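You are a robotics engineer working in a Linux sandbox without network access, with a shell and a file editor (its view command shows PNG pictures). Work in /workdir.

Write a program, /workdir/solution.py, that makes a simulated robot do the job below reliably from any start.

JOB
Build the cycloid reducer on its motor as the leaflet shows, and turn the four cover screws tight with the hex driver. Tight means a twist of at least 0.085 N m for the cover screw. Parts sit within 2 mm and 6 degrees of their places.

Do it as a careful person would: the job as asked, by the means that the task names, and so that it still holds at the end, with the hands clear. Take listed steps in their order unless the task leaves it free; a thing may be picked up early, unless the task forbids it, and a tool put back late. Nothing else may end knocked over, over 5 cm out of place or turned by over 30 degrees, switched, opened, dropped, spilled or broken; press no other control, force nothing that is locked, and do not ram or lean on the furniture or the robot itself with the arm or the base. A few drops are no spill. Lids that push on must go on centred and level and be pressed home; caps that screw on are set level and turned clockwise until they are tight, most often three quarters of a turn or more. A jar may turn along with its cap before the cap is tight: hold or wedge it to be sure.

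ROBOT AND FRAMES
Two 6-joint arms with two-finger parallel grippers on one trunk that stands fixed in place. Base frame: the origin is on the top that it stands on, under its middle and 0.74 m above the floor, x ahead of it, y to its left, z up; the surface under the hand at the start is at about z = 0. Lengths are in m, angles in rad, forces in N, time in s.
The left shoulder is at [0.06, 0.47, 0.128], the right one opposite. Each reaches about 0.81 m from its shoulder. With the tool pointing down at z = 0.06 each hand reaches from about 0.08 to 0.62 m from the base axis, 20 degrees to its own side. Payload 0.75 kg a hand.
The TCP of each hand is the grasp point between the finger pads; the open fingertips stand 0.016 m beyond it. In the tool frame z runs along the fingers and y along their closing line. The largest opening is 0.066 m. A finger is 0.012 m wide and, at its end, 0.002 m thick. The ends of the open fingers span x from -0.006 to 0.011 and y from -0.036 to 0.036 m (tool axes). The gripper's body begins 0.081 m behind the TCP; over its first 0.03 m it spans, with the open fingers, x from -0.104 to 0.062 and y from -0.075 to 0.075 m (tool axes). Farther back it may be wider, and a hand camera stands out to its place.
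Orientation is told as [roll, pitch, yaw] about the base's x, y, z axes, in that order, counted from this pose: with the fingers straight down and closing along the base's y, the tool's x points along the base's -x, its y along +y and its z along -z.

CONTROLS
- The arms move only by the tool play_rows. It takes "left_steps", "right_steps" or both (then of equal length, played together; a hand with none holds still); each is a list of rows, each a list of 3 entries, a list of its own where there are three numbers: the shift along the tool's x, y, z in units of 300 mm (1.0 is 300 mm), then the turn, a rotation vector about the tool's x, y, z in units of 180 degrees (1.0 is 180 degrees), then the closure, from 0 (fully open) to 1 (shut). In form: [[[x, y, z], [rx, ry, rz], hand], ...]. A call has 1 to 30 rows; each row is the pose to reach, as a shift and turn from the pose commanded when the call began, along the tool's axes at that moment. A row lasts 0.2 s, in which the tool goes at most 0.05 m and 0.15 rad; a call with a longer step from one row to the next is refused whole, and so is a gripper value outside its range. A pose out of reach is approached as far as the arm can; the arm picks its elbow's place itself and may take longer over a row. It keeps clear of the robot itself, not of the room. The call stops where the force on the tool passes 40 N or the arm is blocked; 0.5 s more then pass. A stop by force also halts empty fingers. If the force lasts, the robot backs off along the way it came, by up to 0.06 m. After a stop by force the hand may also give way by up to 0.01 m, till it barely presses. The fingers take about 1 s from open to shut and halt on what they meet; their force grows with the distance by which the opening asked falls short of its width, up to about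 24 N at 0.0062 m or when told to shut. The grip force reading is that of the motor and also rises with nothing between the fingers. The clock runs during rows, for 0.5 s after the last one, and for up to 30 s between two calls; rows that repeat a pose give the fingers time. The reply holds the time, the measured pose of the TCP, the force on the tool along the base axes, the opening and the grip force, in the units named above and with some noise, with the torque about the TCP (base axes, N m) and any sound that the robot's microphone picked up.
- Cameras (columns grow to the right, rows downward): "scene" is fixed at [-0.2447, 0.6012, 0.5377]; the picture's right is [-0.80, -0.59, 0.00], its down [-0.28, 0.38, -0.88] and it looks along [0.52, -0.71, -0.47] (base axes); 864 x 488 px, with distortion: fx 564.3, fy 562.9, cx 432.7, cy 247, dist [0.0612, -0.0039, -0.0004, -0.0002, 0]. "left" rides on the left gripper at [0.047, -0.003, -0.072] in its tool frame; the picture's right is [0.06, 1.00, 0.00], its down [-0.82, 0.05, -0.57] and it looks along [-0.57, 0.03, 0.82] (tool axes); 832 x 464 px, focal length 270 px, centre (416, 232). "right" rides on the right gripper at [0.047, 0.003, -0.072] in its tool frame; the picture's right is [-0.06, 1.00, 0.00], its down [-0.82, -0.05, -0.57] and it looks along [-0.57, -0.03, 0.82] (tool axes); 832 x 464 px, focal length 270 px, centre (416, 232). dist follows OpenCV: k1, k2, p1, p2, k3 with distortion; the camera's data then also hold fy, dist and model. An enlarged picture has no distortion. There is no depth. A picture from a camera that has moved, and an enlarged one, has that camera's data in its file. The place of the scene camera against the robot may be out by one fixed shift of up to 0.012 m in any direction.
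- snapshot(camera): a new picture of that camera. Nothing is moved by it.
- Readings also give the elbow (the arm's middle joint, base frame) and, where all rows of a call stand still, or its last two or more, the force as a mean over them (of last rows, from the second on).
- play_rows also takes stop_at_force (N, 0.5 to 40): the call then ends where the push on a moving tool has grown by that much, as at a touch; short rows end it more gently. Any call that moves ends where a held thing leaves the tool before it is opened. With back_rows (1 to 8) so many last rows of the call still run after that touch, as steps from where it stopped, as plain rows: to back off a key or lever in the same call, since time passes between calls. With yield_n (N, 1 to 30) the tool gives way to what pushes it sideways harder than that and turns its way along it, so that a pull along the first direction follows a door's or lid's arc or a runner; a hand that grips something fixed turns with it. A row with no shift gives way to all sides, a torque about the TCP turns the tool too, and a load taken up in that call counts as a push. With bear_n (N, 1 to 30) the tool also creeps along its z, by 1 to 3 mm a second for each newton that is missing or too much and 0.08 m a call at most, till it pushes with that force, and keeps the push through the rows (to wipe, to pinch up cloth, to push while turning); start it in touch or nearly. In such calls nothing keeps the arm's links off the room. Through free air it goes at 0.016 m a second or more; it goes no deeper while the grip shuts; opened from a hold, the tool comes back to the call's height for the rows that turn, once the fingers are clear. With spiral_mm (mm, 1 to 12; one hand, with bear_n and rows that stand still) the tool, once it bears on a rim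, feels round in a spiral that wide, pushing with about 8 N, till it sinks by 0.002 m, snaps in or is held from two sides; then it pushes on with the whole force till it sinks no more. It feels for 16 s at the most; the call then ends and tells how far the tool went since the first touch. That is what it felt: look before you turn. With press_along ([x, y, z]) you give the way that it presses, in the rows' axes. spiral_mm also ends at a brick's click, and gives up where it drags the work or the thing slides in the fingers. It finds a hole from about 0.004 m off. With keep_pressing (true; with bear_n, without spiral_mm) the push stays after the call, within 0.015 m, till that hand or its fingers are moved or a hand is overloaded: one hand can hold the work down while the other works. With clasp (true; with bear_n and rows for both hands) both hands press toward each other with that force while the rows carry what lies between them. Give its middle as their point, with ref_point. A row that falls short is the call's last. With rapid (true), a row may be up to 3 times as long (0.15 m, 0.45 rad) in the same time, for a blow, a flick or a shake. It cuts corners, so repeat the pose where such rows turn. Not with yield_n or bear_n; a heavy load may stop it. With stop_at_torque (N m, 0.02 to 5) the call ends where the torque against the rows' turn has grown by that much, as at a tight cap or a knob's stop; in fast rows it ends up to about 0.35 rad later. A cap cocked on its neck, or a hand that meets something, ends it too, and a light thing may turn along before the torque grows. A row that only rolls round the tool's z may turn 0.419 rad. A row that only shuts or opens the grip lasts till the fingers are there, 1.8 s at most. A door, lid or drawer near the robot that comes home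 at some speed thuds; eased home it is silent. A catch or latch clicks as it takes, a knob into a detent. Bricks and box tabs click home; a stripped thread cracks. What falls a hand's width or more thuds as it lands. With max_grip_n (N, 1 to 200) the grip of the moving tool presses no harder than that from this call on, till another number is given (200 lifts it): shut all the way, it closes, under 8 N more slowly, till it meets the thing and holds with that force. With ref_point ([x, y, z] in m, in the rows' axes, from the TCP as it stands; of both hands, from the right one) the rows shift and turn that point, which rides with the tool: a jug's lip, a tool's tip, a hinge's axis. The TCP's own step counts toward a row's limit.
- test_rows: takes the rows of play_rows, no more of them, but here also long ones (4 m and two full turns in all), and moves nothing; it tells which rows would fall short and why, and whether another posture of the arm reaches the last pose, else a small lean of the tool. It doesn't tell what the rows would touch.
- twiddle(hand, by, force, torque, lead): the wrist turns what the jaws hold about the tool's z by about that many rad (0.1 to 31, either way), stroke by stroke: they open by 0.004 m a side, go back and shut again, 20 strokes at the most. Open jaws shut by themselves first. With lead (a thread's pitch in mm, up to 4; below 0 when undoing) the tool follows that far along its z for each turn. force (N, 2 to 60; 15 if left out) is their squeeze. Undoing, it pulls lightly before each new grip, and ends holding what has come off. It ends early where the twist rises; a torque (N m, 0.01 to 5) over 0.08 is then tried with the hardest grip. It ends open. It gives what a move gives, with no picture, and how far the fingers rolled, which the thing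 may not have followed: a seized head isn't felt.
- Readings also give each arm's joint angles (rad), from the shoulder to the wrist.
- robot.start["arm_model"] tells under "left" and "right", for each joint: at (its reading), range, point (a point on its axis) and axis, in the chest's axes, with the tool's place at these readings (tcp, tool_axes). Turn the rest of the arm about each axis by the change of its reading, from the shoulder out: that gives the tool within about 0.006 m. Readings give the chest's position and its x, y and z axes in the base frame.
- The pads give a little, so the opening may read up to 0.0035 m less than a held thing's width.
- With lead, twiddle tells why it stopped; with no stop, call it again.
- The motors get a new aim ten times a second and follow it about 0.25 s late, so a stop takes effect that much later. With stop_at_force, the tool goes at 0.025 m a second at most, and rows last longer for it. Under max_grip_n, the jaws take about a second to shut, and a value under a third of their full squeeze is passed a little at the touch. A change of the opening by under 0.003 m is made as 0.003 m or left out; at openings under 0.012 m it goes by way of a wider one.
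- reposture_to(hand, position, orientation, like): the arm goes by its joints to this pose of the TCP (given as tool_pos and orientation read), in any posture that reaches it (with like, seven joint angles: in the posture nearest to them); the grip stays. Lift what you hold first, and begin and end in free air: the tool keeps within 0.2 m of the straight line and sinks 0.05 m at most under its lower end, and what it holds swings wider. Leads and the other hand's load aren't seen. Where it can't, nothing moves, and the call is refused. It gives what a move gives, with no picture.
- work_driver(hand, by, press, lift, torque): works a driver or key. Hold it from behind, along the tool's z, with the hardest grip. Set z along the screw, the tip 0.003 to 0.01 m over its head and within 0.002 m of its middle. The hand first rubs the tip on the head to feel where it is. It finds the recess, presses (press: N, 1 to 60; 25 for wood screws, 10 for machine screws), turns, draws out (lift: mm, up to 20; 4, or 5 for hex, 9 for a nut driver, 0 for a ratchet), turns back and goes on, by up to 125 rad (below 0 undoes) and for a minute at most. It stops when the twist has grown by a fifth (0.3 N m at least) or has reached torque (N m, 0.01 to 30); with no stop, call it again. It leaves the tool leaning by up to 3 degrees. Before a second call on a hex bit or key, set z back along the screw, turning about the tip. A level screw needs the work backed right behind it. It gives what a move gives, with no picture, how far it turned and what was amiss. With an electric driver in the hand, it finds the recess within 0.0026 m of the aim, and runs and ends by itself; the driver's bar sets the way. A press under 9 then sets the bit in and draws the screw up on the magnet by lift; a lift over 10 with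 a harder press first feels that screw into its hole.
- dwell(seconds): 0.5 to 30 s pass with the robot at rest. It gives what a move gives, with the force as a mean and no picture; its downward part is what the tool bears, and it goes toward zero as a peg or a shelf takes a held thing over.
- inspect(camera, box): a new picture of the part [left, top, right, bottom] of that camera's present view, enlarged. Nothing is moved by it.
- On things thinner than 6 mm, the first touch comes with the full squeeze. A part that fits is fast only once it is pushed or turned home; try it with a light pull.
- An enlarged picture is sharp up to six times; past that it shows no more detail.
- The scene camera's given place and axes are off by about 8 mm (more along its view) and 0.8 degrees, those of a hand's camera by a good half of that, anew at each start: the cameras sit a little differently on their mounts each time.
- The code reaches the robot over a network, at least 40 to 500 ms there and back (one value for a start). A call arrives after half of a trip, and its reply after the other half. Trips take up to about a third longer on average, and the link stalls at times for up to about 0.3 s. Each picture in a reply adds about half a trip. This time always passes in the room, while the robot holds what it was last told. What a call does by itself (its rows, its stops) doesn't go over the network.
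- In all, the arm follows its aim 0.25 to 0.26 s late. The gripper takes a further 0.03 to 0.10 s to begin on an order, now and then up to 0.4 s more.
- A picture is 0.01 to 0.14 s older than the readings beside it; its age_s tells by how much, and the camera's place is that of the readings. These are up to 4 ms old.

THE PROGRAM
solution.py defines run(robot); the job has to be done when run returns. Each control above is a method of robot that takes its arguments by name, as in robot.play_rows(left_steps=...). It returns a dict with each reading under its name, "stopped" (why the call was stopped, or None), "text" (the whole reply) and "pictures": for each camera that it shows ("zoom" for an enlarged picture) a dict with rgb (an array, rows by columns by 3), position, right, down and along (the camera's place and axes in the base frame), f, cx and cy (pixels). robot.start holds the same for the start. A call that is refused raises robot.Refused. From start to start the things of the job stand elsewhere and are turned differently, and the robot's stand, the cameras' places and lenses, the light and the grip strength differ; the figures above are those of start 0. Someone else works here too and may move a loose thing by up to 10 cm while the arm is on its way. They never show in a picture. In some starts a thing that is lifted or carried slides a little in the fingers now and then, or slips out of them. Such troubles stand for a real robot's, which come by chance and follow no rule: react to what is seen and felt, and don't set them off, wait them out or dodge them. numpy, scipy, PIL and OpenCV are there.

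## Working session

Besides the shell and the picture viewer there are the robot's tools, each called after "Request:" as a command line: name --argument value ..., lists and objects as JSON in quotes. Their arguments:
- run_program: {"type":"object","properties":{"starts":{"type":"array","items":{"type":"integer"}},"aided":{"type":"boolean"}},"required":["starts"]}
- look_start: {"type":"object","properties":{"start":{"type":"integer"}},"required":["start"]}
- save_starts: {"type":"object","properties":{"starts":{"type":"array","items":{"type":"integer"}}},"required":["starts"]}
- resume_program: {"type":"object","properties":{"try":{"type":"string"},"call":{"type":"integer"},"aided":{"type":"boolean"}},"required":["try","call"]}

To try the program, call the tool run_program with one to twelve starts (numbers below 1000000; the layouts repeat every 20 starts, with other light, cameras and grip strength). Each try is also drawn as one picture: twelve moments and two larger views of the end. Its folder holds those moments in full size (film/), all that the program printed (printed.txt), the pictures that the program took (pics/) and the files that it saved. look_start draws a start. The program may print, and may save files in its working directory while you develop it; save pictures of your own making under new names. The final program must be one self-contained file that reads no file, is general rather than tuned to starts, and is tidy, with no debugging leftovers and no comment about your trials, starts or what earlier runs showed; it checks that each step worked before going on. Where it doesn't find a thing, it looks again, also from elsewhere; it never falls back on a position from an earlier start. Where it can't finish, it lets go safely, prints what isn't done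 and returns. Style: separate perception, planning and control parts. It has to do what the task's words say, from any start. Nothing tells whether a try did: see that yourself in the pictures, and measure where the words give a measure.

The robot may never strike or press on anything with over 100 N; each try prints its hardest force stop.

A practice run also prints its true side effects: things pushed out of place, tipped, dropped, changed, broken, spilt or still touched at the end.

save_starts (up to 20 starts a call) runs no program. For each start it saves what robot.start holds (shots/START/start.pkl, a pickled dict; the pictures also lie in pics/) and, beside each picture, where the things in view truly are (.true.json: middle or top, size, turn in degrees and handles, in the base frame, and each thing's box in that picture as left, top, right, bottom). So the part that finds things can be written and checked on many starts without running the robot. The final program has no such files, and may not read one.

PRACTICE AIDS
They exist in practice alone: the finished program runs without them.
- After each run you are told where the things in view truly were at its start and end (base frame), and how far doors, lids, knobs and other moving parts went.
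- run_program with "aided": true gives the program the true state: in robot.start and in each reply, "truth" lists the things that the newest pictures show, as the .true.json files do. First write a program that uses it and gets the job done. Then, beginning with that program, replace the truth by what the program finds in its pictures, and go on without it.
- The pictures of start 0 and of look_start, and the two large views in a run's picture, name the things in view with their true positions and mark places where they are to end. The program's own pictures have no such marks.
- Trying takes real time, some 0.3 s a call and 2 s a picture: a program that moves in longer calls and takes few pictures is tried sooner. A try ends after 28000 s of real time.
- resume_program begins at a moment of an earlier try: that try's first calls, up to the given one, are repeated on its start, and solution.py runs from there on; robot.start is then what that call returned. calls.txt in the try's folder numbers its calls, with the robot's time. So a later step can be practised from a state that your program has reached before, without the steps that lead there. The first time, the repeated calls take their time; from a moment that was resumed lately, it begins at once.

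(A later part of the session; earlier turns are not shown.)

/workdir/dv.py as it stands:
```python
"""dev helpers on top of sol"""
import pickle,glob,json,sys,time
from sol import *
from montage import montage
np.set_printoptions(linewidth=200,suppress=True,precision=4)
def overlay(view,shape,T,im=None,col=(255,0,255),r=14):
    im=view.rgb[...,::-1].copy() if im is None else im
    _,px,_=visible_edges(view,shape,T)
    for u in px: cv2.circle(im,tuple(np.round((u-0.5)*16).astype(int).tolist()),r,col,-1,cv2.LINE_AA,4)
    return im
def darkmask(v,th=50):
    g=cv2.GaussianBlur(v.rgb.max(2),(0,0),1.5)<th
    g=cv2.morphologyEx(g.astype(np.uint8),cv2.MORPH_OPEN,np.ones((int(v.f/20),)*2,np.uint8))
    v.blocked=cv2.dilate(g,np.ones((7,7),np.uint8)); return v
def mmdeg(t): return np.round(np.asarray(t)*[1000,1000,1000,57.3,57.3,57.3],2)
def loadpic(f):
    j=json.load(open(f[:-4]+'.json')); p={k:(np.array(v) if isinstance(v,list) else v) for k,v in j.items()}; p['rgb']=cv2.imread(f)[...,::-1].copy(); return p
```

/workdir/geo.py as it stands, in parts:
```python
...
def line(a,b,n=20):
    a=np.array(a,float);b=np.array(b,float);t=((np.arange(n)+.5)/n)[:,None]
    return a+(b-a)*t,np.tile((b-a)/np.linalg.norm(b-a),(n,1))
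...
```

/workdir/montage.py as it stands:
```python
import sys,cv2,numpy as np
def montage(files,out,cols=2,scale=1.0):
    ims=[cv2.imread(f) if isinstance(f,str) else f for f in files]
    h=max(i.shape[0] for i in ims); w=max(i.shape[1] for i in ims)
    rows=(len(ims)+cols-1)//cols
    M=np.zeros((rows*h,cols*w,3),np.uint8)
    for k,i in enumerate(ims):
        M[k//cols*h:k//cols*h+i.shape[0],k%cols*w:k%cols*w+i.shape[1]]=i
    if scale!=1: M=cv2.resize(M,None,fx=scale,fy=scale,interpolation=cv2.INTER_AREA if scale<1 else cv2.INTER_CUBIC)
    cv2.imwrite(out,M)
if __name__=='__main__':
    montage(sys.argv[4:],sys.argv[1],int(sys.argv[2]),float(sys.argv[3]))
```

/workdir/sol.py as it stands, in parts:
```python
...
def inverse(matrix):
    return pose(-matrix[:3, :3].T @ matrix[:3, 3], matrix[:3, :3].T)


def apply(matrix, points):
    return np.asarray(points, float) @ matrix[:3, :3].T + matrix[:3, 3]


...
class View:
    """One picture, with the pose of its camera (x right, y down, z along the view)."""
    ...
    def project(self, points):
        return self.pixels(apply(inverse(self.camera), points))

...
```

Request:
run_program --starts '[110,111,112,113,114,115,116,117,118,119]' --aided true

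```text
start 110: the program ran to its end; ended at 31 s after 37 calls; force stops 0; side effects: none; picture: runs/009_start110/film.png
truly, at the start (base frame, m): ring roller middle [0.258, 0.071, 0.008], turned 151.0 degrees; ring roller middle [0.192, 0.027, 0.008], turned 114.0 degrees; ring roller middle [0.139, 0.117, 0.008], turned 128.0 degrees; ring roller middle [0.443, 0.011, 0.008], turned 64.0 degrees; ring roller middle [0.554, 0.188, 0.008], turned 94.0 degrees; ring roller middle [0.027, 0.188, 0.008], turned 22.0 degrees; ring roller middle [0.077, -0.009, 0.008], turned -15.0 degrees; eccentric cam middle [0.146, 0.017, 0.009], turned -24.0 degrees; cycloid disc middle [0.291, 0.156, 0.009], turned -3.0 degrees; output flange middle [0.397, 0.104, 0.025], turned 178.0 degrees; output bearing middle [0.178, -0.107, 0.006], turned 26.0 degrees; reducer cover middle [0.415, -0.408, 0.01], turned -18.0 degrees; cover screw middle [0.451, -0.158, 0.004], turned -47.0 degrees; cover screw middle [0.308, -0.44, 0.004], turned -26.0 degrees; cover screw middle [0.346, -0.247, 0.004], turned 27.0 degrees; cover screw middle [0.359, -0.202, 0.004], turned 99.0 degrees
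truly, at the end (base frame, m): ring roller middle [0.258, 0.071, 0.008], turned 151.0 degrees; ring roller middle [0.192, 0.027, 0.008], turned 114.0 degrees; ring roller middle [0.139, 0.117, 0.008], turned 128.0 degrees; ring roller middle [0.443, 0.011, 0.008], turned 64.0 degrees; ring roller middle [0.554, 0.188, 0.008], turned 94.0 degrees; ring roller middle [0.027, 0.188, 0.008], turned 22.0 degrees; ring roller middle [0.077, -0.009, 0.008], turned -15.0 degrees; eccentric cam middle [0.146, 0.017, 0.009], turned -24.0 degrees; cycloid disc middle [0.291, 0.156, 0.009], turned -3.0 degrees; output flange middle [0.397, 0.104, 0.025], turned 178.0 degrees; output bearing middle [0.178, -0.107, 0.006], turned 26.0 degrees; reducer cover middle [0.415, -0.408, 0.01], turned -18.0 degrees; cover screw middle [0.451, -0.158, 0.004], turned -47.0 degrees; cover screw middle [0.308, -0.44, 0.004], turned -26.0 degrees; cover screw middle [0.346, -0.247, 0.004], turned 27.0 degrees; cover screw middle [0.359, -0.202, 0.004], turned 99.0 degrees

start 111: the program ran to its end; ended at 35 s after 37 calls; force stops 0; side effects: none; picture: runs/009_start111/film.png
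truly, at the start (base frame, m): ring roller middle [0.469, 0.272, 0.008], turned -136.0 degrees; ring roller middle [0.447, 0.039, 0.008], turned 75.0 degrees; ring roller middle [0.243, 0.367, 0.008], turned -176.0 degrees; ring roller middle [0.452, 0.187, 0.008], turned 180.0 degrees; ring roller middle [0.277, 0.249, 0.008], turned 37.0 degrees; ring roller middle [0.315, 0.134, 0.008], turned -160.0 degrees; ring roller middle [0.301, 0.17, 0.008], turned -98.0 degrees; eccentric cam middle [0.442, -0.011, 0.009], turned 97.0 degrees; cycloid disc middle [0.454, 0.345, 0.009], turned -104.0 degrees; output flange middle [0.388, 0.219, 0.025], turned 176.0 degrees; output bearing middle [0.424, 0.138, 0.006], turned 175.0 degrees; reducer cover middle [0.303, -0.354, 0.01], turned 3.0 degrees; cover screw middle [0.221, -0.055, 0.004], turned -66.0 degrees; cover screw middle [0.372, -0.102, 0.004], turned 83.0 degrees; stubby hex driver middle [0.285, -0.205, 0.067], turned -90.0 degrees; leaflet middle [0.584, 0.02, 0.133], turned -90.0 degrees
truly, at the end (base frame, m): ring roller middle [0.469, 0.272, 0.008], turned -136.0 degrees; ring roller middle [0.447, 0.039, 0.008], turned 75.0 degrees; ring roller middle [0.243, 0.367, 0.008], turned -176.0 degrees; ring roller middle [0.452, 0.187, 0.008], turned 180.0 degrees; ring roller middle [0.277, 0.249, 0.008], turned 37.0 degrees; ring roller middle [0.315, 0.134, 0.008], turned -160.0 degrees; ring roller middle [0.301, 0.17, 0.008], turned -98.0 degrees; eccentric cam middle [0.442, -0.011, 0.009], turned 97.0 degrees; cycloid disc middle [0.454, 0.345, 0.009], turned -104.0 degrees; output flange middle [0.388, 0.219, 0.025], turned 176.0 degrees; output bearing middle [0.424, 0.138, 0.006], turned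 175.0 degrees; reducer cover middle [0.303, -0.354, 0.01], turned 3.0 degrees; cover screw middle [0.122, -0.34, 0.004], turned -120.0 degrees; cover screw middle [0.221, -0.055, 0.004], turned -66.0 degrees; cover screw middle [0.041, -0.131, 0.004], turned -119.0 degrees; cover screw middle [0.372, -0.102, 0.004], turned 83.0 degrees

start 112: the program ran to its end; ended at 36 s after 37 calls; force stops 0; side effects: none; picture: runs/009_start112/film.png
truly, at the start (base frame, m): ring roller middle [0.287, 0.0, 0.008], turned -34.0 degrees; ring roller middle [0.481, -0.022, 0.008], turned -25.0 degrees; ring roller middle [0.226, -0.054, 0.008], turned -169.0 degrees; ring roller middle [0.424, 0.402, 0.008], turned 126.0 degrees; ring roller middle [0.299, 0.145, 0.008], turned 132.0 degrees; ring roller middle [0.28, 0.22, 0.008], turned 32.0 degrees; ring roller middle [0.543, 0.221, 0.008], turned -66.0 degrees; eccentric cam middle [0.254, 0.087, 0.009], turned 145.0 degrees; cycloid disc middle [0.412, 0.285, 0.009], turned -79.0 degrees; output flange middle [0.415, 0.141, 0.025], turned -63.0 degrees; output bearing middle [0.213, 0.006, 0.006], turned -86.0 degrees; reducer cover middle [0.454, -0.402, 0.01], turned -144.0 degrees; cover screw middle [0.163, -0.358, 0.004], turned -154.0 degrees; cover screw middle [0.348, 0.084, 0.004], turned -24.0 degrees; cover screw middle [0.131, -0.011, 0.004], turned 112.0 degrees; cover screw middle [0.398, -0.149, 0.004], turned -169.0 degrees
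truly, at the end (base frame, m): ring roller middle [0.287, 0.0, 0.008], turned -34.0 degrees; ring roller middle [0.481, -0.022, 0.008], turned -25.0 degrees; ring roller middle [0.226, -0.054, 0.008], turned -169.0 degrees; ring roller middle [0.424, 0.402, 0.008], turned 126.0 degrees; ring roller middle [0.299, 0.145, 0.008], turned 132.0 degrees; ring roller middle [0.28, 0.22, 0.008], turned 32.0 degrees; ring roller middle [0.543, 0.221, 0.008], turned -66.0 degrees; eccentric cam middle [0.254, 0.087, 0.009], turned 145.0 degrees; cycloid disc middle [0.412, 0.285, 0.009], turned -79.0 degrees; output flange middle [0.415, 0.141, 0.025], turned -63.0 degrees; output bearing middle [0.213, 0.006, 0.006], turned -86.0 degrees; reducer cover middle [0.454, -0.402, 0.01], turned -144.0 degrees; cover screw middle [0.163, -0.358, 0.004], turned -154.0 degrees; cover screw middle [0.348, 0.084, 0.004], turned -24.0 degrees; cover screw middle [0.131, -0.011, 0.004], turned 112.0 degrees; cover screw middle [0.398, -0.149, 0.004], turned -169.0 degrees

start 113: the program ran to its end; ended at 37 s after 37 calls; force stops 0; side effects: none; picture: runs/009_start113/film.png
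truly, at the start (base frame, m): ring roller middle [0.228, 0.21, 0.008], turned -33.0 degrees; ring roller middle [0.178, 0.047, 0.008], turned 176.0 degrees; ring roller middle [0.099, 0.081, 0.008], turned -86.0 degrees; ring roller middle [0.149, 0.098, 0.008], turned -107.0 degrees; ring roller middle [0.445, 0.082, 0.008], turned 98.0 degrees; eccentric cam middle [0.283, 0.133, 0.009], turned 81.0 degrees; cycloid disc middle [0.207, 0.328, 0.009], turned -154.0 degrees; output flange middle [0.362, 0.207, 0.025], turned 126.0 degrees; output bearing middle [0.436, -0.081, 0.006], turned -104.0 degrees; reducer cover middle [0.471, -0.338, 0.01], turned -19.0 degrees; cover screw middle [0.335, -0.291, 0.004], turned 149.0 degrees; cover screw middle [0.111, 0.01, 0.004], turned -140.0 degrees; cover screw middle [0.334, -0.15, 0.004], turned 11.0 degrees; cover screw middle [0.104, -0.04, 0.004], turned 149.0 degrees; stubby hex driver middle [0.285, -0.205, 0.067], turned -90.0 degrees; leaflet middle [0.584, 0.02, 0.133], turned -90.0 degrees
truly, at the end (base frame, m): ring roller middle [0.228, 0.21, 0.008], turned -33.0 degrees; ring roller middle [0.178, 0.047, 0.008], turned 176.0 degrees; ring roller middle [0.099, 0.081, 0.008], turned -86.0 degrees; ring roller middle [0.149, 0.098, 0.008], turned -107.0 degrees; ring roller middle [0.445, 0.082, 0.008], turned 98.0 degrees; eccentric cam middle [0.283, 0.133, 0.009], turned 81.0 degrees; cycloid disc middle [0.207, 0.328, 0.009], turned -154.0 degrees; output flange middle [0.362, 0.207, 0.025], turned 126.0 degrees; output bearing middle [0.436, -0.081, 0.006], turned -104.0 degrees; reducer cover middle [0.471, -0.338, 0.01], turned -19.0 degrees; cover screw middle [0.335, -0.291, 0.004],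 turned 149.0 degrees; cover screw middle [0.111, 0.01, 0.004], turned -140.0 degrees; cover screw middle [0.334, -0.15, 0.004], turned 11.0 degrees; cover screw middle [0.104, -0.04, 0.004], turned 149.0 degrees; stubby hex driver middle [0.285, -0.205, 0.067], turned -90.0 degrees

start 114: the program ran to its end; ended at 40 s after 37 calls; force stops 0; side effects: none; picture: runs/009_start114/film.png
truly, at the start (base frame, m): ring roller middle [0.339, 0.122, 0.008], turned -90.0 degrees; ring roller middle [0.339, 0.187, 0.008], turned 104.0 degrees; ring roller middle [0.252, 0.193, 0.008], turned 87.0 degrees; ring roller middle [0.297, 0.049, 0.008], turned -37.0 degrees; ring roller middle [0.215, -0.163, 0.008], turned -73.0 degrees; ring roller middle [0.202, 0.168, 0.008], turned 93.0 degrees; ring roller middle [0.082, 0.112, 0.008], turned 106.0 degrees; eccentric cam middle [0.426, -0.096, 0.009], turned 52.0 degrees; cycloid disc middle [0.302, 0.338, 0.009], turned 72.0 degrees; output flange middle [0.102, 0.22, 0.025], turned 98.0 degrees; output bearing middle [0.417, -0.308, 0.006], turned -143.0 degrees; reducer cover middle [0.442, -0.434, 0.01], turned 168.0 degrees; cover screw middle [0.243, -0.198, 0.004], turned -115.0 degrees; cover screw middle [0.356, -0.251, 0.004], turned -93.0 degrees; cover screw middle [0.002, -0.19, 0.004], turned -116.0 degrees; cover screw middle [0.171, -0.182, 0.004], turned -128.0 degrees
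truly, at the end (base frame, m): ring roller middle [0.339, 0.122, 0.008], turned -90.0 degrees; ring roller middle [0.339, 0.187, 0.008], turned 104.0 degrees; ring roller middle [0.252, 0.193, 0.008], turned 87.0 degrees; ring roller middle [0.297, 0.049, 0.008], turned -37.0 degrees; ring roller middle [0.215, -0.163, 0.008], turned -73.0 degrees; ring roller middle [0.202, 0.168, 0.008], turned 93.0 degrees; ring roller middle [0.082, 0.112, 0.008], turned 106.0 degrees; eccentric cam middle [0.426, -0.096, 0.009], turned 52.0 degrees; cycloid disc middle [0.302, 0.338, 0.009], turned 72.0 degrees; output flange middle [0.102, 0.22, 0.025], turned 98.0 degrees; output bearing middle [0.417, -0.308, 0.006], turned -143.0 degrees; reducer cover middle [0.442, -0.434, 0.01], turned 168.0 degrees; cover screw middle [0.243, -0.198, 0.004], turned -115.0 degrees; cover screw middle [0.356, -0.251, 0.004], turned -93.0 degrees; cover screw middle [0.002, -0.19, 0.004], turned -116.0 degrees; cover screw middle [0.171, -0.182, 0.004], turned -128.0 degrees

start 115: the program ran to its end; ended at 31 s after 37 calls; force stops 0; side effects: none; picture: runs/009_start115/film.png
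truly, at the start (base frame, m): ring roller middle [0.315, 0.112, 0.008], turned -36.0 degrees; ring roller middle [0.354, -0.136, 0.008], turned -127.0 degrees; ring roller middle [0.172, -0.081, 0.008], turned -38.0 degrees; ring roller middle [0.214, 0.318, 0.008], turned -36.0 degrees; ring roller middle [0.099, -0.023, 0.008], turned -116.0 degrees; ring roller middle [0.394, 0.07, 0.008], turned 136.0 degrees; ring roller middle [0.368, 0.017, 0.008], turned -179.0 degrees; eccentric cam middle [0.116, 0.171, 0.009], turned -105.0 degrees; cycloid disc middle [0.211, 0.214, 0.009], turned 97.0 degrees; output flange middle [0.208, 0.108, 0.025], turned -152.0 degrees; output bearing middle [-0.002, -0.166, 0.006], turned -153.0 degrees; reducer cover middle [0.357, -0.408, 0.01], turned 112.0 degrees; cover screw middle [0.273, 0.141, 0.004], turned 108.0 degrees; cover screw middle [0.06, -0.341, 0.004], turned 173.0 degrees; cover screw middle [0.303, -0.152, 0.004], turned 136.0 degrees; cover screw middle [0.316, -0.277, 0.004], turned -178.0 degrees
truly, at the end (base frame, m): ring roller middle [0.315, 0.112, 0.008], turned -36.0 degrees; ring roller middle [0.354, -0.136, 0.008], turned -127.0 degrees; ring roller middle [0.172, -0.081, 0.008], turned -38.0 degrees; ring roller middle [0.214, 0.318, 0.008], turned -36.0 degrees; ring roller middle [0.099, -0.023, 0.008], turned -116.0 degrees; ring roller middle [0.394, 0.07, 0.008], turned 136.0 degrees; ring roller middle [0.368, 0.017, 0.008], turned -179.0 degrees; eccentric cam middle [0.116, 0.171, 0.009], turned -105.0 degrees; cycloid disc middle [0.211, 0.214, 0.009], turned 97.0 degrees; output flange middle [0.208, 0.108, 0.025], turned -152.0 degrees; output bearing middle [-0.002, -0.166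, 0.006], turned -153.0 degrees; reducer cover middle [0.357, -0.408, 0.01], turned 112.0 degrees; cover screw middle [0.273, 0.141, 0.004], turned 108.0 degrees; cover screw middle [0.06, -0.341, 0.004], turned 173.0 degrees; cover screw middle [0.303, -0.152, 0.004], turned 136.0 degrees; cover screw middle [0.316, -0.277, 0.004], turned -178.0 degrees

start 116: the program ran to its end; ended at 41 s after 37 calls; force stops 0; side effects: none; picture: runs/009_start116/film.png
truly, at the start (base frame, m): ring roller middle [0.298, 0.286, 0.008], turned -166.0 degrees; ring roller middle [0.267, 0.397, 0.008], turned 29.0 degrees; ring roller middle [0.246, 0.438, 0.008], turned 48.0 degrees; ring roller middle [0.462, 0.224, 0.008], turned 119.0 degrees; ring roller middle [0.206, 0.466, 0.008], turned 140.0 degrees; ring roller middle [0.386, 0.189, 0.008], turned 130.0 degrees; ring roller middle [0.169, 0.081, 0.008], turned 41.0 degrees; eccentric cam middle [0.312, 0.225, 0.009], turned 43.0 degrees; cycloid disc middle [0.407, 0.298, 0.009], turned 110.0 degrees; output flange middle [0.425, -0.075, 0.025], turned -156.0 degrees; output bearing middle [0.151, -0.202, 0.006], turned 29.0 degrees; reducer cover middle [0.372, -0.286, 0.01], turned 97.0 degrees; cover screw middle [0.388, -0.177, 0.004], turned -137.0 degrees; cover screw middle [0.49, 0.176, 0.004], turned 63.0 degrees; cover screw middle [0.246, 0.107, 0.004], turned -162.0 degrees; cover screw middle [0.44, -0.15, 0.004], turned -11.0 degrees
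truly, at the end (base frame, m): ring roller middle [0.298, 0.286, 0.008], turned -166.0 degrees; ring roller middle [0.267, 0.397, 0.008], turned 29.0 degrees; ring roller middle [0.246, 0.438, 0.008], turned 48.0 degrees; ring roller middle [0.462, 0.224, 0.008], turned 119.0 degrees; ring roller middle [0.206, 0.466, 0.008], turned 140.0 degrees; ring roller middle [0.386, 0.189, 0.008], turned 130.0 degrees; ring roller middle [0.169, 0.081, 0.008], turned 41.0 degrees; eccentric cam middle [0.312, 0.225, 0.009], turned 43.0 degrees; cycloid disc middle [0.407, 0.298, 0.009], turned 110.0 degrees; output flange middle [0.425, -0.075, 0.025], turned -156.0 degrees; output bearing middle [0.151, -0.202, 0.006], turned 29.0 degrees; reducer cover middle [0.372, -0.286, 0.01], turned 97.0 degrees; cover screw middle [0.388, -0.177, 0.004], turned -137.0 degrees; cover screw middle [0.49, 0.176, 0.004], turned 63.0 degrees; cover screw middle [0.246, 0.107, 0.004], turned -162.0 degrees; cover screw middle [0.44, -0.15, 0.004], turned -11.0 degrees

start 117: the program ran to its end; ended at 41 s after 37 calls; force stops 0; side effects: none; picture: runs/009_start117/film.png
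truly, at the start (base frame, m): ring roller middle [0.373, -0.024, 0.008], turned 62.0 degrees; ring roller middle [0.152, 0.17, 0.008], turned -2.0 degrees; ring roller middle [0.066, 0.063, 0.008], turned -165.0 degrees; ring roller middle [0.413, 0.368, 0.008], turned 93.0 degrees; ring roller middle [0.404, -0.062, 0.008], turned -166.0 degrees; ring roller middle [0.189, 0.311, 0.008], turned 177.0 degrees; ring roller middle [0.138, 0.238, 0.008], turned -139.0 degrees; eccentric cam middle [0.249, 0.243, 0.009], turned 10.0 degrees; cycloid disc middle [0.231, 0.405, 0.009], turned 103.0 degrees; output flange middle [0.103, -0.051, 0.025], turned 150.0 degrees; output bearing middle [0.336, -0.109, 0.006], turned 37.0 degrees; reducer cover middle [0.398, -0.318, 0.01], turned 157.0 degrees; cover screw middle [0.178, -0.03, 0.004], turned 24.0 degrees; cover screw middle [0.144, 0.063, 0.004], turned 95.0 degrees; cover screw middle [0.271, -0.296, 0.004], turned -28.0 degrees; stubby hex driver middle [0.235, -0.205, 0.067], turned -90.0 degrees
truly, at the end (base frame, m): ring roller middle [0.373, -0.024, 0.008], turned 62.0 degrees; ring roller middle [0.152, 0.17, 0.008], turned -2.0 degrees; ring roller middle [0.066, 0.063, 0.008], turned -165.0 degrees; ring roller middle [0.413, 0.368, 0.008], turned 93.0 degrees; ring roller middle [0.404, -0.062, 0.008], turned -166.0 degrees; ring roller middle [0.189, 0.311, 0.008], turned 177.0 degrees; ring roller middle [0.138, 0.238, 0.008], turned -139.0 degrees; eccentric cam middle [0.249, 0.243, 0.009], turned 10.0 degrees; cycloid disc middle [0.231, 0.405, 0.009], turned 103.0 degrees; output flange middle [0.103, -0.051, 0.025], turned 150.0 degrees; output bearing middle [0.336, -0.109, 0.006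], turned 37.0 degrees; reducer cover middle [0.398, -0.318, 0.01], turned 157.0 degrees; cover screw middle [0.144, 0.063, 0.004], turned 95.0 degrees; cover screw middle [0.271, -0.296, 0.004], turned -28.0 degrees; stubby hex driver middle [0.235, -0.205, 0.067], turned -90.0 degrees

start 118: the program ran to its end; ended at 30 s after 37 calls; force stops 0; side effects: none; picture: runs/009_start118/film.png
truly, at the start (base frame, m): ring roller middle [0.433, -0.129, 0.008], turned -129.0 degrees; ring roller middle [0.214, -0.026, 0.008], turned 15.0 degrees; ring roller middle [0.429, 0.164, 0.008], turned 49.0 degrees; ring roller middle [0.267, 0.082, 0.008], turned 79.0 degrees; ring roller middle [0.129, 0.332, 0.008], turned 52.0 degrees; ring roller middle [0.136, 0.123, 0.008], turned 20.0 degrees; ring roller middle [0.188, 0.242, 0.008], turned -86.0 degrees; eccentric cam middle [0.092, 0.189, 0.009], turned 103.0 degrees; cycloid disc middle [0.32, 0.344, 0.009], turned -140.0 degrees; output flange middle [0.35, 0.178, 0.025], turned -152.0 degrees; output bearing middle [0.395, 0.088, 0.006], turned 121.0 degrees; reducer cover middle [0.396, -0.418, 0.01], turned -12.0 degrees; cover screw middle [0.216, -0.082, 0.004], turned 19.0 degrees; cover screw middle [0.225, 0.074, 0.004], turned 162.0 degrees; cover screw middle [0.254, -0.175, 0.004], turned 44.0 degrees; cover screw middle [0.449, -0.258, 0.004], turned -130.0 degrees
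truly, at the end (base frame, m): ring roller middle [0.433, -0.129, 0.008], turned -129.0 degrees; ring roller middle [0.214, -0.026, 0.008], turned 15.0 degrees; ring roller middle [0.429, 0.164, 0.008], turned 49.0 degrees; ring roller middle [0.267, 0.082, 0.008], turned 79.0 degrees; ring roller middle [0.129, 0.332, 0.008], turned 52.0 degrees; ring roller middle [0.136, 0.123, 0.008], turned 20.0 degrees; ring roller middle [0.188, 0.242, 0.008], turned -86.0 degrees; eccentric cam middle [0.092, 0.189, 0.009], turned 103.0 degrees; cycloid disc middle [0.32, 0.344, 0.009], turned -140.0 degrees; output flange middle [0.35, 0.178, 0.025], turned -152.0 degrees; output bearing middle [0.395, 0.088, 0.006], turned 121.0 degrees; reducer cover middle [0.396, -0.418, 0.01], turned -12.0 degrees; cover screw middle [0.216, -0.082, 0.004], turned 19.0 degrees; cover screw middle [0.225, 0.074, 0.004], turned 162.0 degrees; cover screw middle [0.254, -0.175, 0.004], turned 44.0 degrees; cover screw middle [0.449, -0.258, 0.004], turned -130.0 degrees

start 119: the program ran to its end; ended at 31 s after 37 calls; force stops 0; side effects: none; picture: runs/009_start119/film.png
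truly, at the start (base frame, m): ring roller middle [0.449, 0.027, 0.008], turned -161.0 degrees; ring roller middle [0.175, 0.307, 0.008], turned 76.0 degrees; ring roller middle [0.267, 0.102, 0.008], turned 104.0 degrees; ring roller middle [0.336, 0.351, 0.008], turned 152.0 degrees; ring roller middle [0.438, 0.132, 0.008], turned -35.0 degrees; ring roller middle [0.412, 0.023, 0.008], turned -169.0 degrees; ring roller middle [0.217, 0.029, 0.008], turned -110.0 degrees; eccentric cam middle [0.228, 0.243, 0.009], turned 136.0 degrees; cycloid disc middle [0.503, 0.338, 0.009], turned 80.0 degrees; output flange middle [0.359, 0.148, 0.025], turned -117.0 degrees; output bearing middle [0.441, -0.075, 0.006], turned 84.0 degrees; reducer cover middle [0.414, -0.373, 0.01], turned 23.0 degrees; cover screw middle [0.466, -0.18, 0.004], turned -37.0 degrees; cover screw middle [0.236, -0.433, 0.004], turned 102.0 degrees; cover screw middle [0.365, -0.2, 0.004], turned -27.0 degrees; stubby hex driver middle [0.285, -0.255, 0.067], turned -90.0 degrees
truly, at the end (base frame, m): ring roller middle [0.449, 0.027, 0.008], turned -161.0 degrees; ring roller middle [0.175, 0.307, 0.008], turned 76.0 degrees; ring roller middle [0.267, 0.102, 0.008], turned 104.0 degrees; ring roller middle [0.336, 0.351, 0.008], turned 152.0 degrees; ring roller middle [0.438, 0.132, 0.008], turned -35.0 degrees; ring roller middle [0.412, 0.023, 0.008], turned -169.0 degrees; ring roller middle [0.217, 0.029, 0.008], turned -110.0 degrees; eccentric cam middle [0.228, 0.243, 0.009], turned 136.0 degrees; cycloid disc middle [0.503, 0.338, 0.009], turned 80.0 degrees; output flange middle [0.359, 0.148, 0.025], turned -117.0 degrees; output bearing middle [0.441, -0.075, 0.006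], turned 84.0 degrees; reducer cover middle [0.414, -0.373, 0.01], turned 23.0 degrees; cover screw middle [0.466, -0.18, 0.004], turned -37.0 degrees; cover screw middle [0.236, -0.433, 0.004], turned 102.0 degrees; cover screw middle [0.365, -0.2, 0.004], turned -27.0 degrees; cover screw middle [0.191, -0.139, 0.004], turned -160.0 degrees
```

```bash
cd /workdir
cat > s1.py <<'EOF'
from dv import *
def ortho(log):
    X,Y=np.meshgrid(np.arange(0.72,-0.1,-0.001),np.arange(0.56,-0.56,-0.001),indexing='ij')
    P=np.stack([X,Y,0*X],-1);best=np.full(X.shape,-9.);out=np.zeros(X.shape+(3,),np.uint8)
    for side,r,s in log:
        v=View(s['pictures']['zoom']);u=v.project(P).astype(np.float32)
        ok=(u[...,0]>0)&(u[...,0]<832)&(u[...,1]>0)&(u[...,1]<270)&(apply(inverse(v.camera),P)[...,2]>0)
        sc=np.where(ok,-np.abs(u[...,1]-140)/300-np.abs(u[...,0]-416)/800,-9)
        im=cv2.remap(v.rgb[...,::-1],u[...,0]-.5,u[...,1]-.5,cv2.INTER_LINEAR);k=sc>best;out[k]=im[k];best=np.maximum(best,sc)
    return out
def load(n): return pickle.load(open(glob.glob('runs/00[89]_start%d/log.pkl'%(100+n))[0],'rb'))
if __name__=='__main__':
    ns=[int(a) for a in sys.argv[1:]]
    montage([ortho(load(n)[0]) for n in ns],'v/a.png',2,0.75)
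    montage([s['pictures']['zoom']['rgb'][...,::-1] for _,_,s in load(ns[0])[0]],'v/b.png',3,0.6)
EOF
python3 s1.py 3 9 12 16
```

```text
(no output)
```

View /workdir/v/a.png

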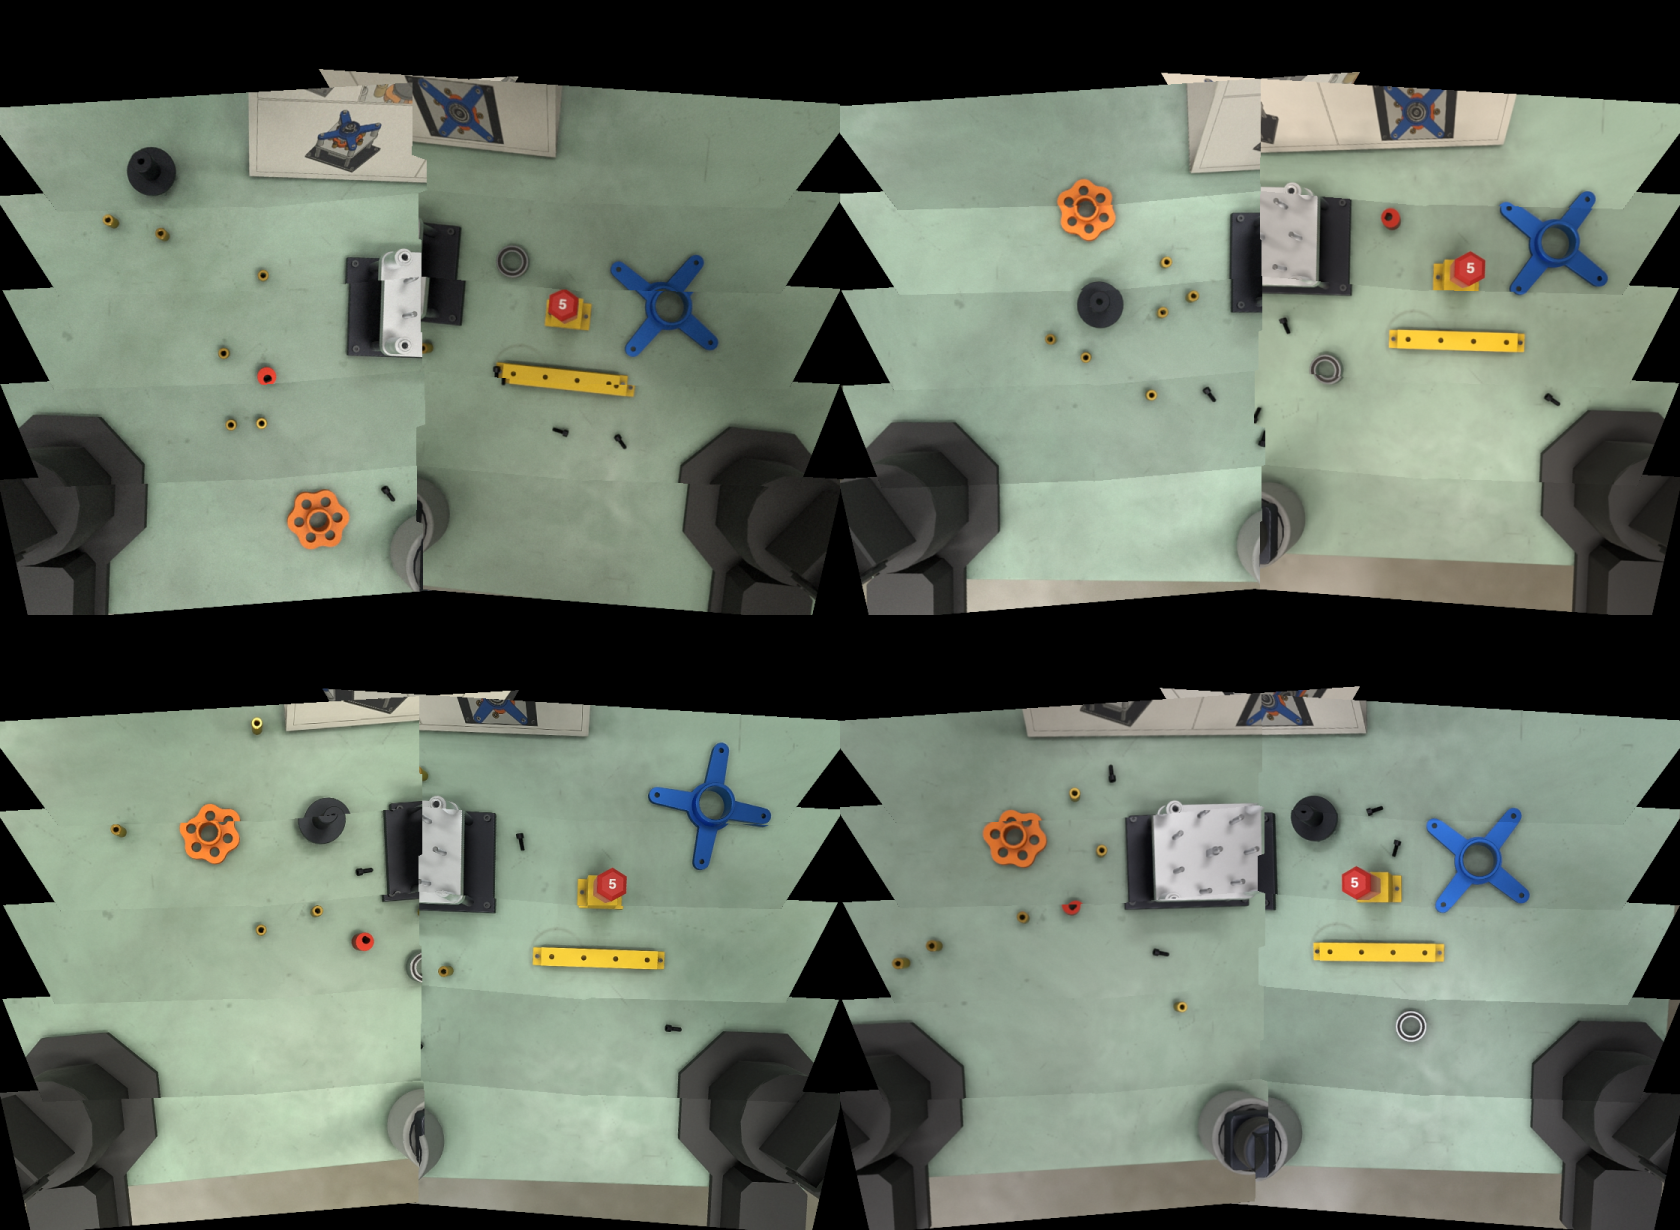

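View /workdir/v/b.png

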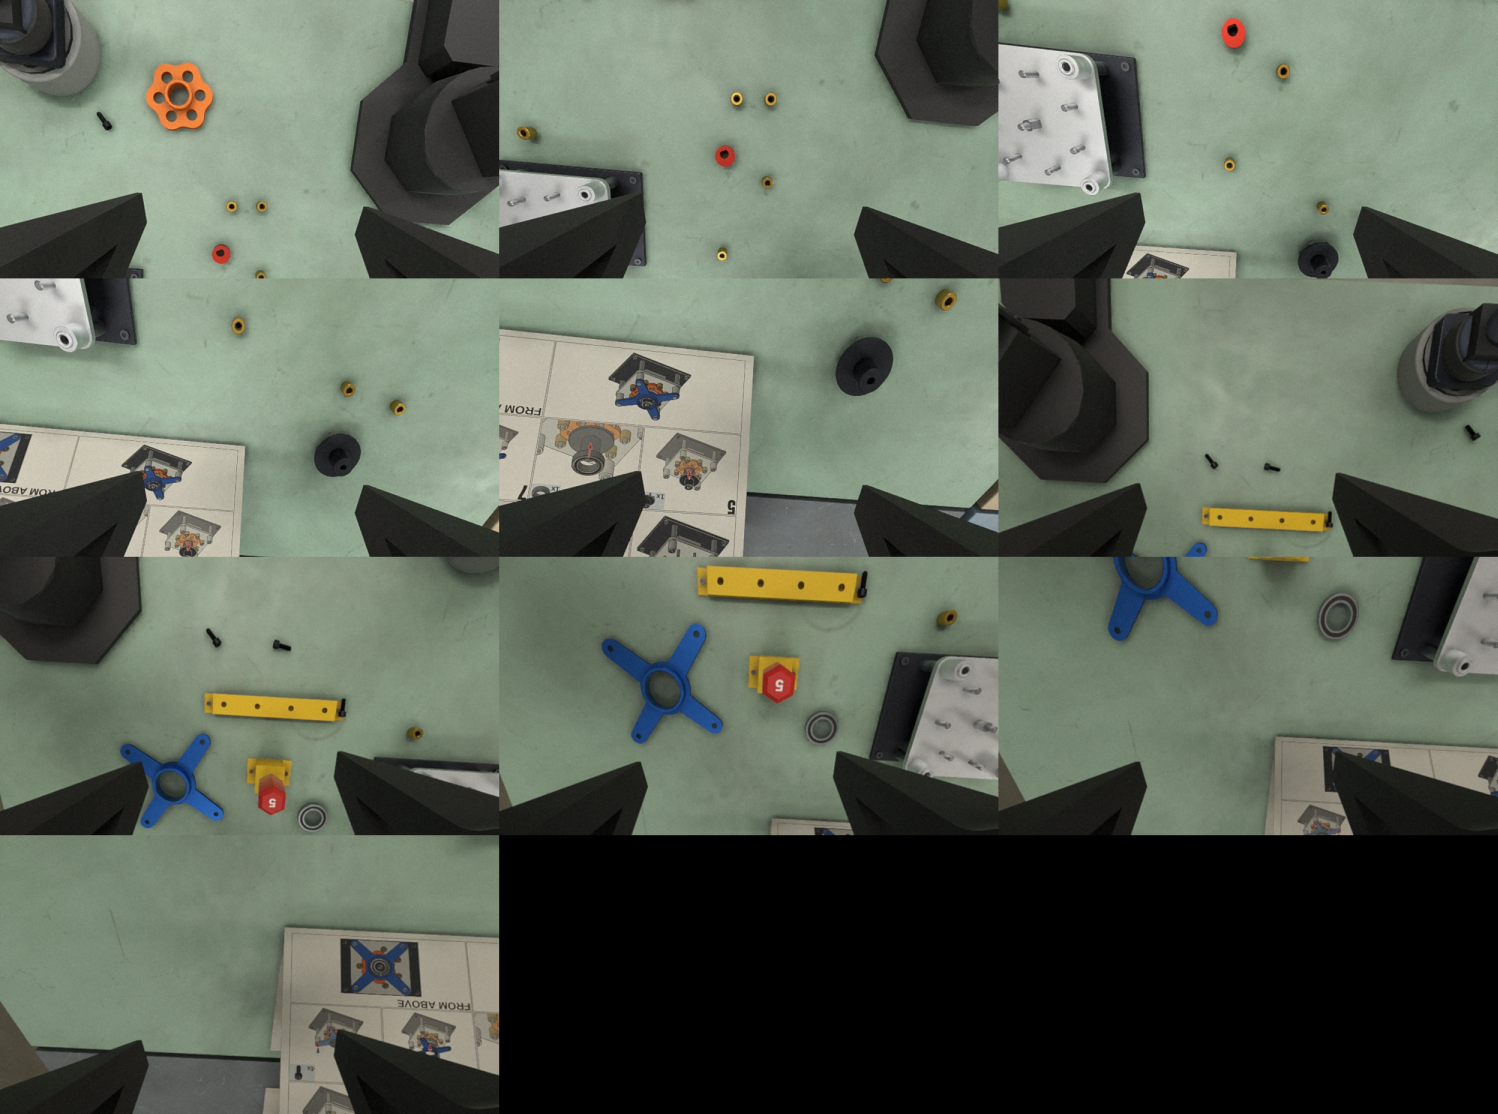

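```bash
cd /workdir && python3 - <<'EOF'
from s1 import *
log,sc=load(3)
side,r,s=log[2]
print(s.keys()); print(s['truth'][:2]); print(r['text']); print(s['text'][:600])
print({k:v for k,v in s['pictures']['zoom'].items() if k!='rgb'})
EOF
ls runs/008_start103/pics | head
```

```text
dict_keys(['stopped', 'text', '1.82 times; it has an f, cx and cy of its own', 'truth', 'pictures'])
[{'name': 'ring roller', 'centre': [0.419, 0.41, 0.008], 'size': [0.014, 0.013, 0.016], 'yaw': 80.0, 'tilt': 0, 'foot_top_z': [0.0, 0.016]}, {'name': 'ring roller', 'centre': [0.221, -0.023, 0.008], 'size': [0.014, 0.013, 0.016], 'yaw': -75.0, 'tilt': 0, 'foot_top_z': [0.0, 0.016]}]
time: 8.7
left_tool_pos: [0.2982, 0.2209, 0.3147]
left_orientation: [0.014, 0.068, 0.002]
left_force: [-5.3, 5.7, -5.9]
left_mean force: [-6.07, 5.73, -5.59]
left_torque: [0.14, 0.22, 0.0]
left_grip_width: 0.0659
left_gripper_force: 0.2
left_joint angles: [0.785, 0.033, 0.0, 1.239, 0.042, 1.927, 0.799]
left_elbow: [0.1089, 0.4209, 0.426]
right_tool_pos: [0.3006, -0.4408, 0.3175]
right_orientation: [-0.004, 0.014, -0.002]
right_force: [1.2, 0.8, 3.4]
right_mean force: [1.2, -0.27, 2.9]
right_torque: [-0.04, 0.09, 0.03]
right_grip_width: 0.0659
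right_gripper_force: 0.1
right_joint angles: [0.12, -0.333, 0.0, 1.613, -0.002, 1.878, 0.122]
right_elbow: [0.0179, -0.4749, 0.431]
chest position: [-0.0001, -0.0001, 0.1279]
chest axes: [[1.0, 0.0, 0.0], [0.0, 1.0, 0.0], [0.0, 0.0, 1.0]]
1.82 times; it has an f, cx and cy of its own
{'position': array([0.255 , 0.2163, 0.3888]), 'right': array([-0.0601,  0.9981,  0.0157]), 'down': array([0.8538, 0.0433, 0.5187]), 'along': array([ 0.517 ,  0.0446, -0.8548]), 'f': 489.7, 'cx': 416.0, 'cy': 421.4, 'age_s': 0.023}
000_left.json
000_left.png
000_right.json
000_right.png
000_scene.json
000_scene.png
005_zoom.json
005_zoom.png
009_zoom.json
009_zoom.png
```

```bash
cd /workdir && cat > s2.py <<'EOF'
from s1 import *
def tones(rgb):
    g=np.log(cv2.GaussianBlur(rgb.astype(np.float32),(0,0),1.0)+8)
    a,b,l=g[...,0]-g[...,1],g[...,2]-g[...,1],g[...,1]
    m=(a<-0.04)&(b<-0.02)&(a>-0.35)&(b>-0.35)&(l>4.3)
    return a,b,l,[np.median(x[m]) for x in(a,b,l)]
H=np.zeros((500,500,3),np.float32);N=np.zeros((500,500));H2=H.copy();N2=N.copy()
for n in range(20):
    log,_=load(n);o=[]
    for side,r,s in log:
        rgb=s['pictures']['zoom']['rgb'][:300];a,b,l,t=tones(rgb);o.append(t)
        i=np.clip(((a-t[0])*125+200).astype(int),0,499);j=np.clip(((b-t[1])*125+280).astype(int),0,499);k=np.clip(((l-t[2])*125+380).astype(int),0,499)
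        np.add.at(H,(j,i),rgb);np.add.at(N,(j,i),1)
        i2=np.clip(((a-t[0]+b-t[1])*250+200).astype(int),0,499);np.add.at(H2,(k,i2),rgb);np.add.at(N2,(k,i2),1)
    o=np.array(o);print(n,o[:5].mean(0),o[5:].mean(0))
ims=[]
for h,nn,(x0,y0) in((H,N,(200,280)),(H2,N2,(200,380))):
    w=np.clip(np.log(nn+1)/4,0,1)[...,None];im=(h/np.maximum(nn,1)[...,None]*w+255*(1-w)).astype(np.uint8)[...,::-1].copy()
    for d in range(-6,6):
        cv2.line(im,(int(x0+d*62.5),0),(int(x0+d*62.5),499),(0,0,0) if d==0 else (200,200,200));cv2.line(im,(0,int(y0+d*62.5)),(499,int(y0+d*62.5)),(0,0,0) if d==0 else (200,200,200))
    ims.append(im)
montage(ims,'v/a.png',2,1.3)
EOF
python3 s2.py
```

```text
0 [-0.1421 -0.0991  5.1935] [-0.1267 -0.0951  5.1173]
1 [-0.1136 -0.0913  5.3298] [-0.1475 -0.0639  5.1997]
2 [-0.1321 -0.1227  5.1817] [-0.0721 -0.1861  5.0746]
3 [-0.1135 -0.1322  5.1462] [-0.1086 -0.155   4.9606]
4 [-0.1203 -0.1137  5.2246] [-0.1168 -0.1378  5.1072]
5 [-0.1623 -0.0691  5.146 ] [-0.1529 -0.0808  5.2748]
6 [-0.1291 -0.0482  5.3019] [-0.1582 -0.0688  5.3889]
7 [-0.1307 -0.0817  5.3203] [-0.1278 -0.116   5.1993]
8 [-0.0894 -0.1047  5.3009] [-0.0989 -0.1044  5.348 ]
9 [-0.1133 -0.1133  5.2394] [-0.0862 -0.1434  5.2011]
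10 [-0.1202 -0.1266  5.1185] [-0.1168 -0.1289  5.0675]
11 [-0.0655 -0.1344  5.0701] [-0.1474 -0.1229  5.0174]
12 [-0.1102 -0.1486  5.2723] [-0.1273 -0.1294  5.1717]
13 [-0.1281 -0.0875  5.2598] [-0.1127 -0.1042  5.2591]
14 [-0.0469 -0.1684  5.2598] [-0.0854 -0.1296  5.3936]
15 [-0.0984 -0.1437  5.0461] [-0.1727 -0.1042  5.1135]
16 [-0.103  -0.1019  5.105 ] [-0.1138 -0.0887  5.1754]
17 [-0.0809 -0.1605  5.0205] [-0.1467 -0.1302  5.1935]
18 [-0.1129 -0.0987  5.2052] [-0.1372 -0.0902  5.181 ]
19 [-0.1997 -0.0856  5.1022] [-0.1392 -0.1216  5.1076]
```

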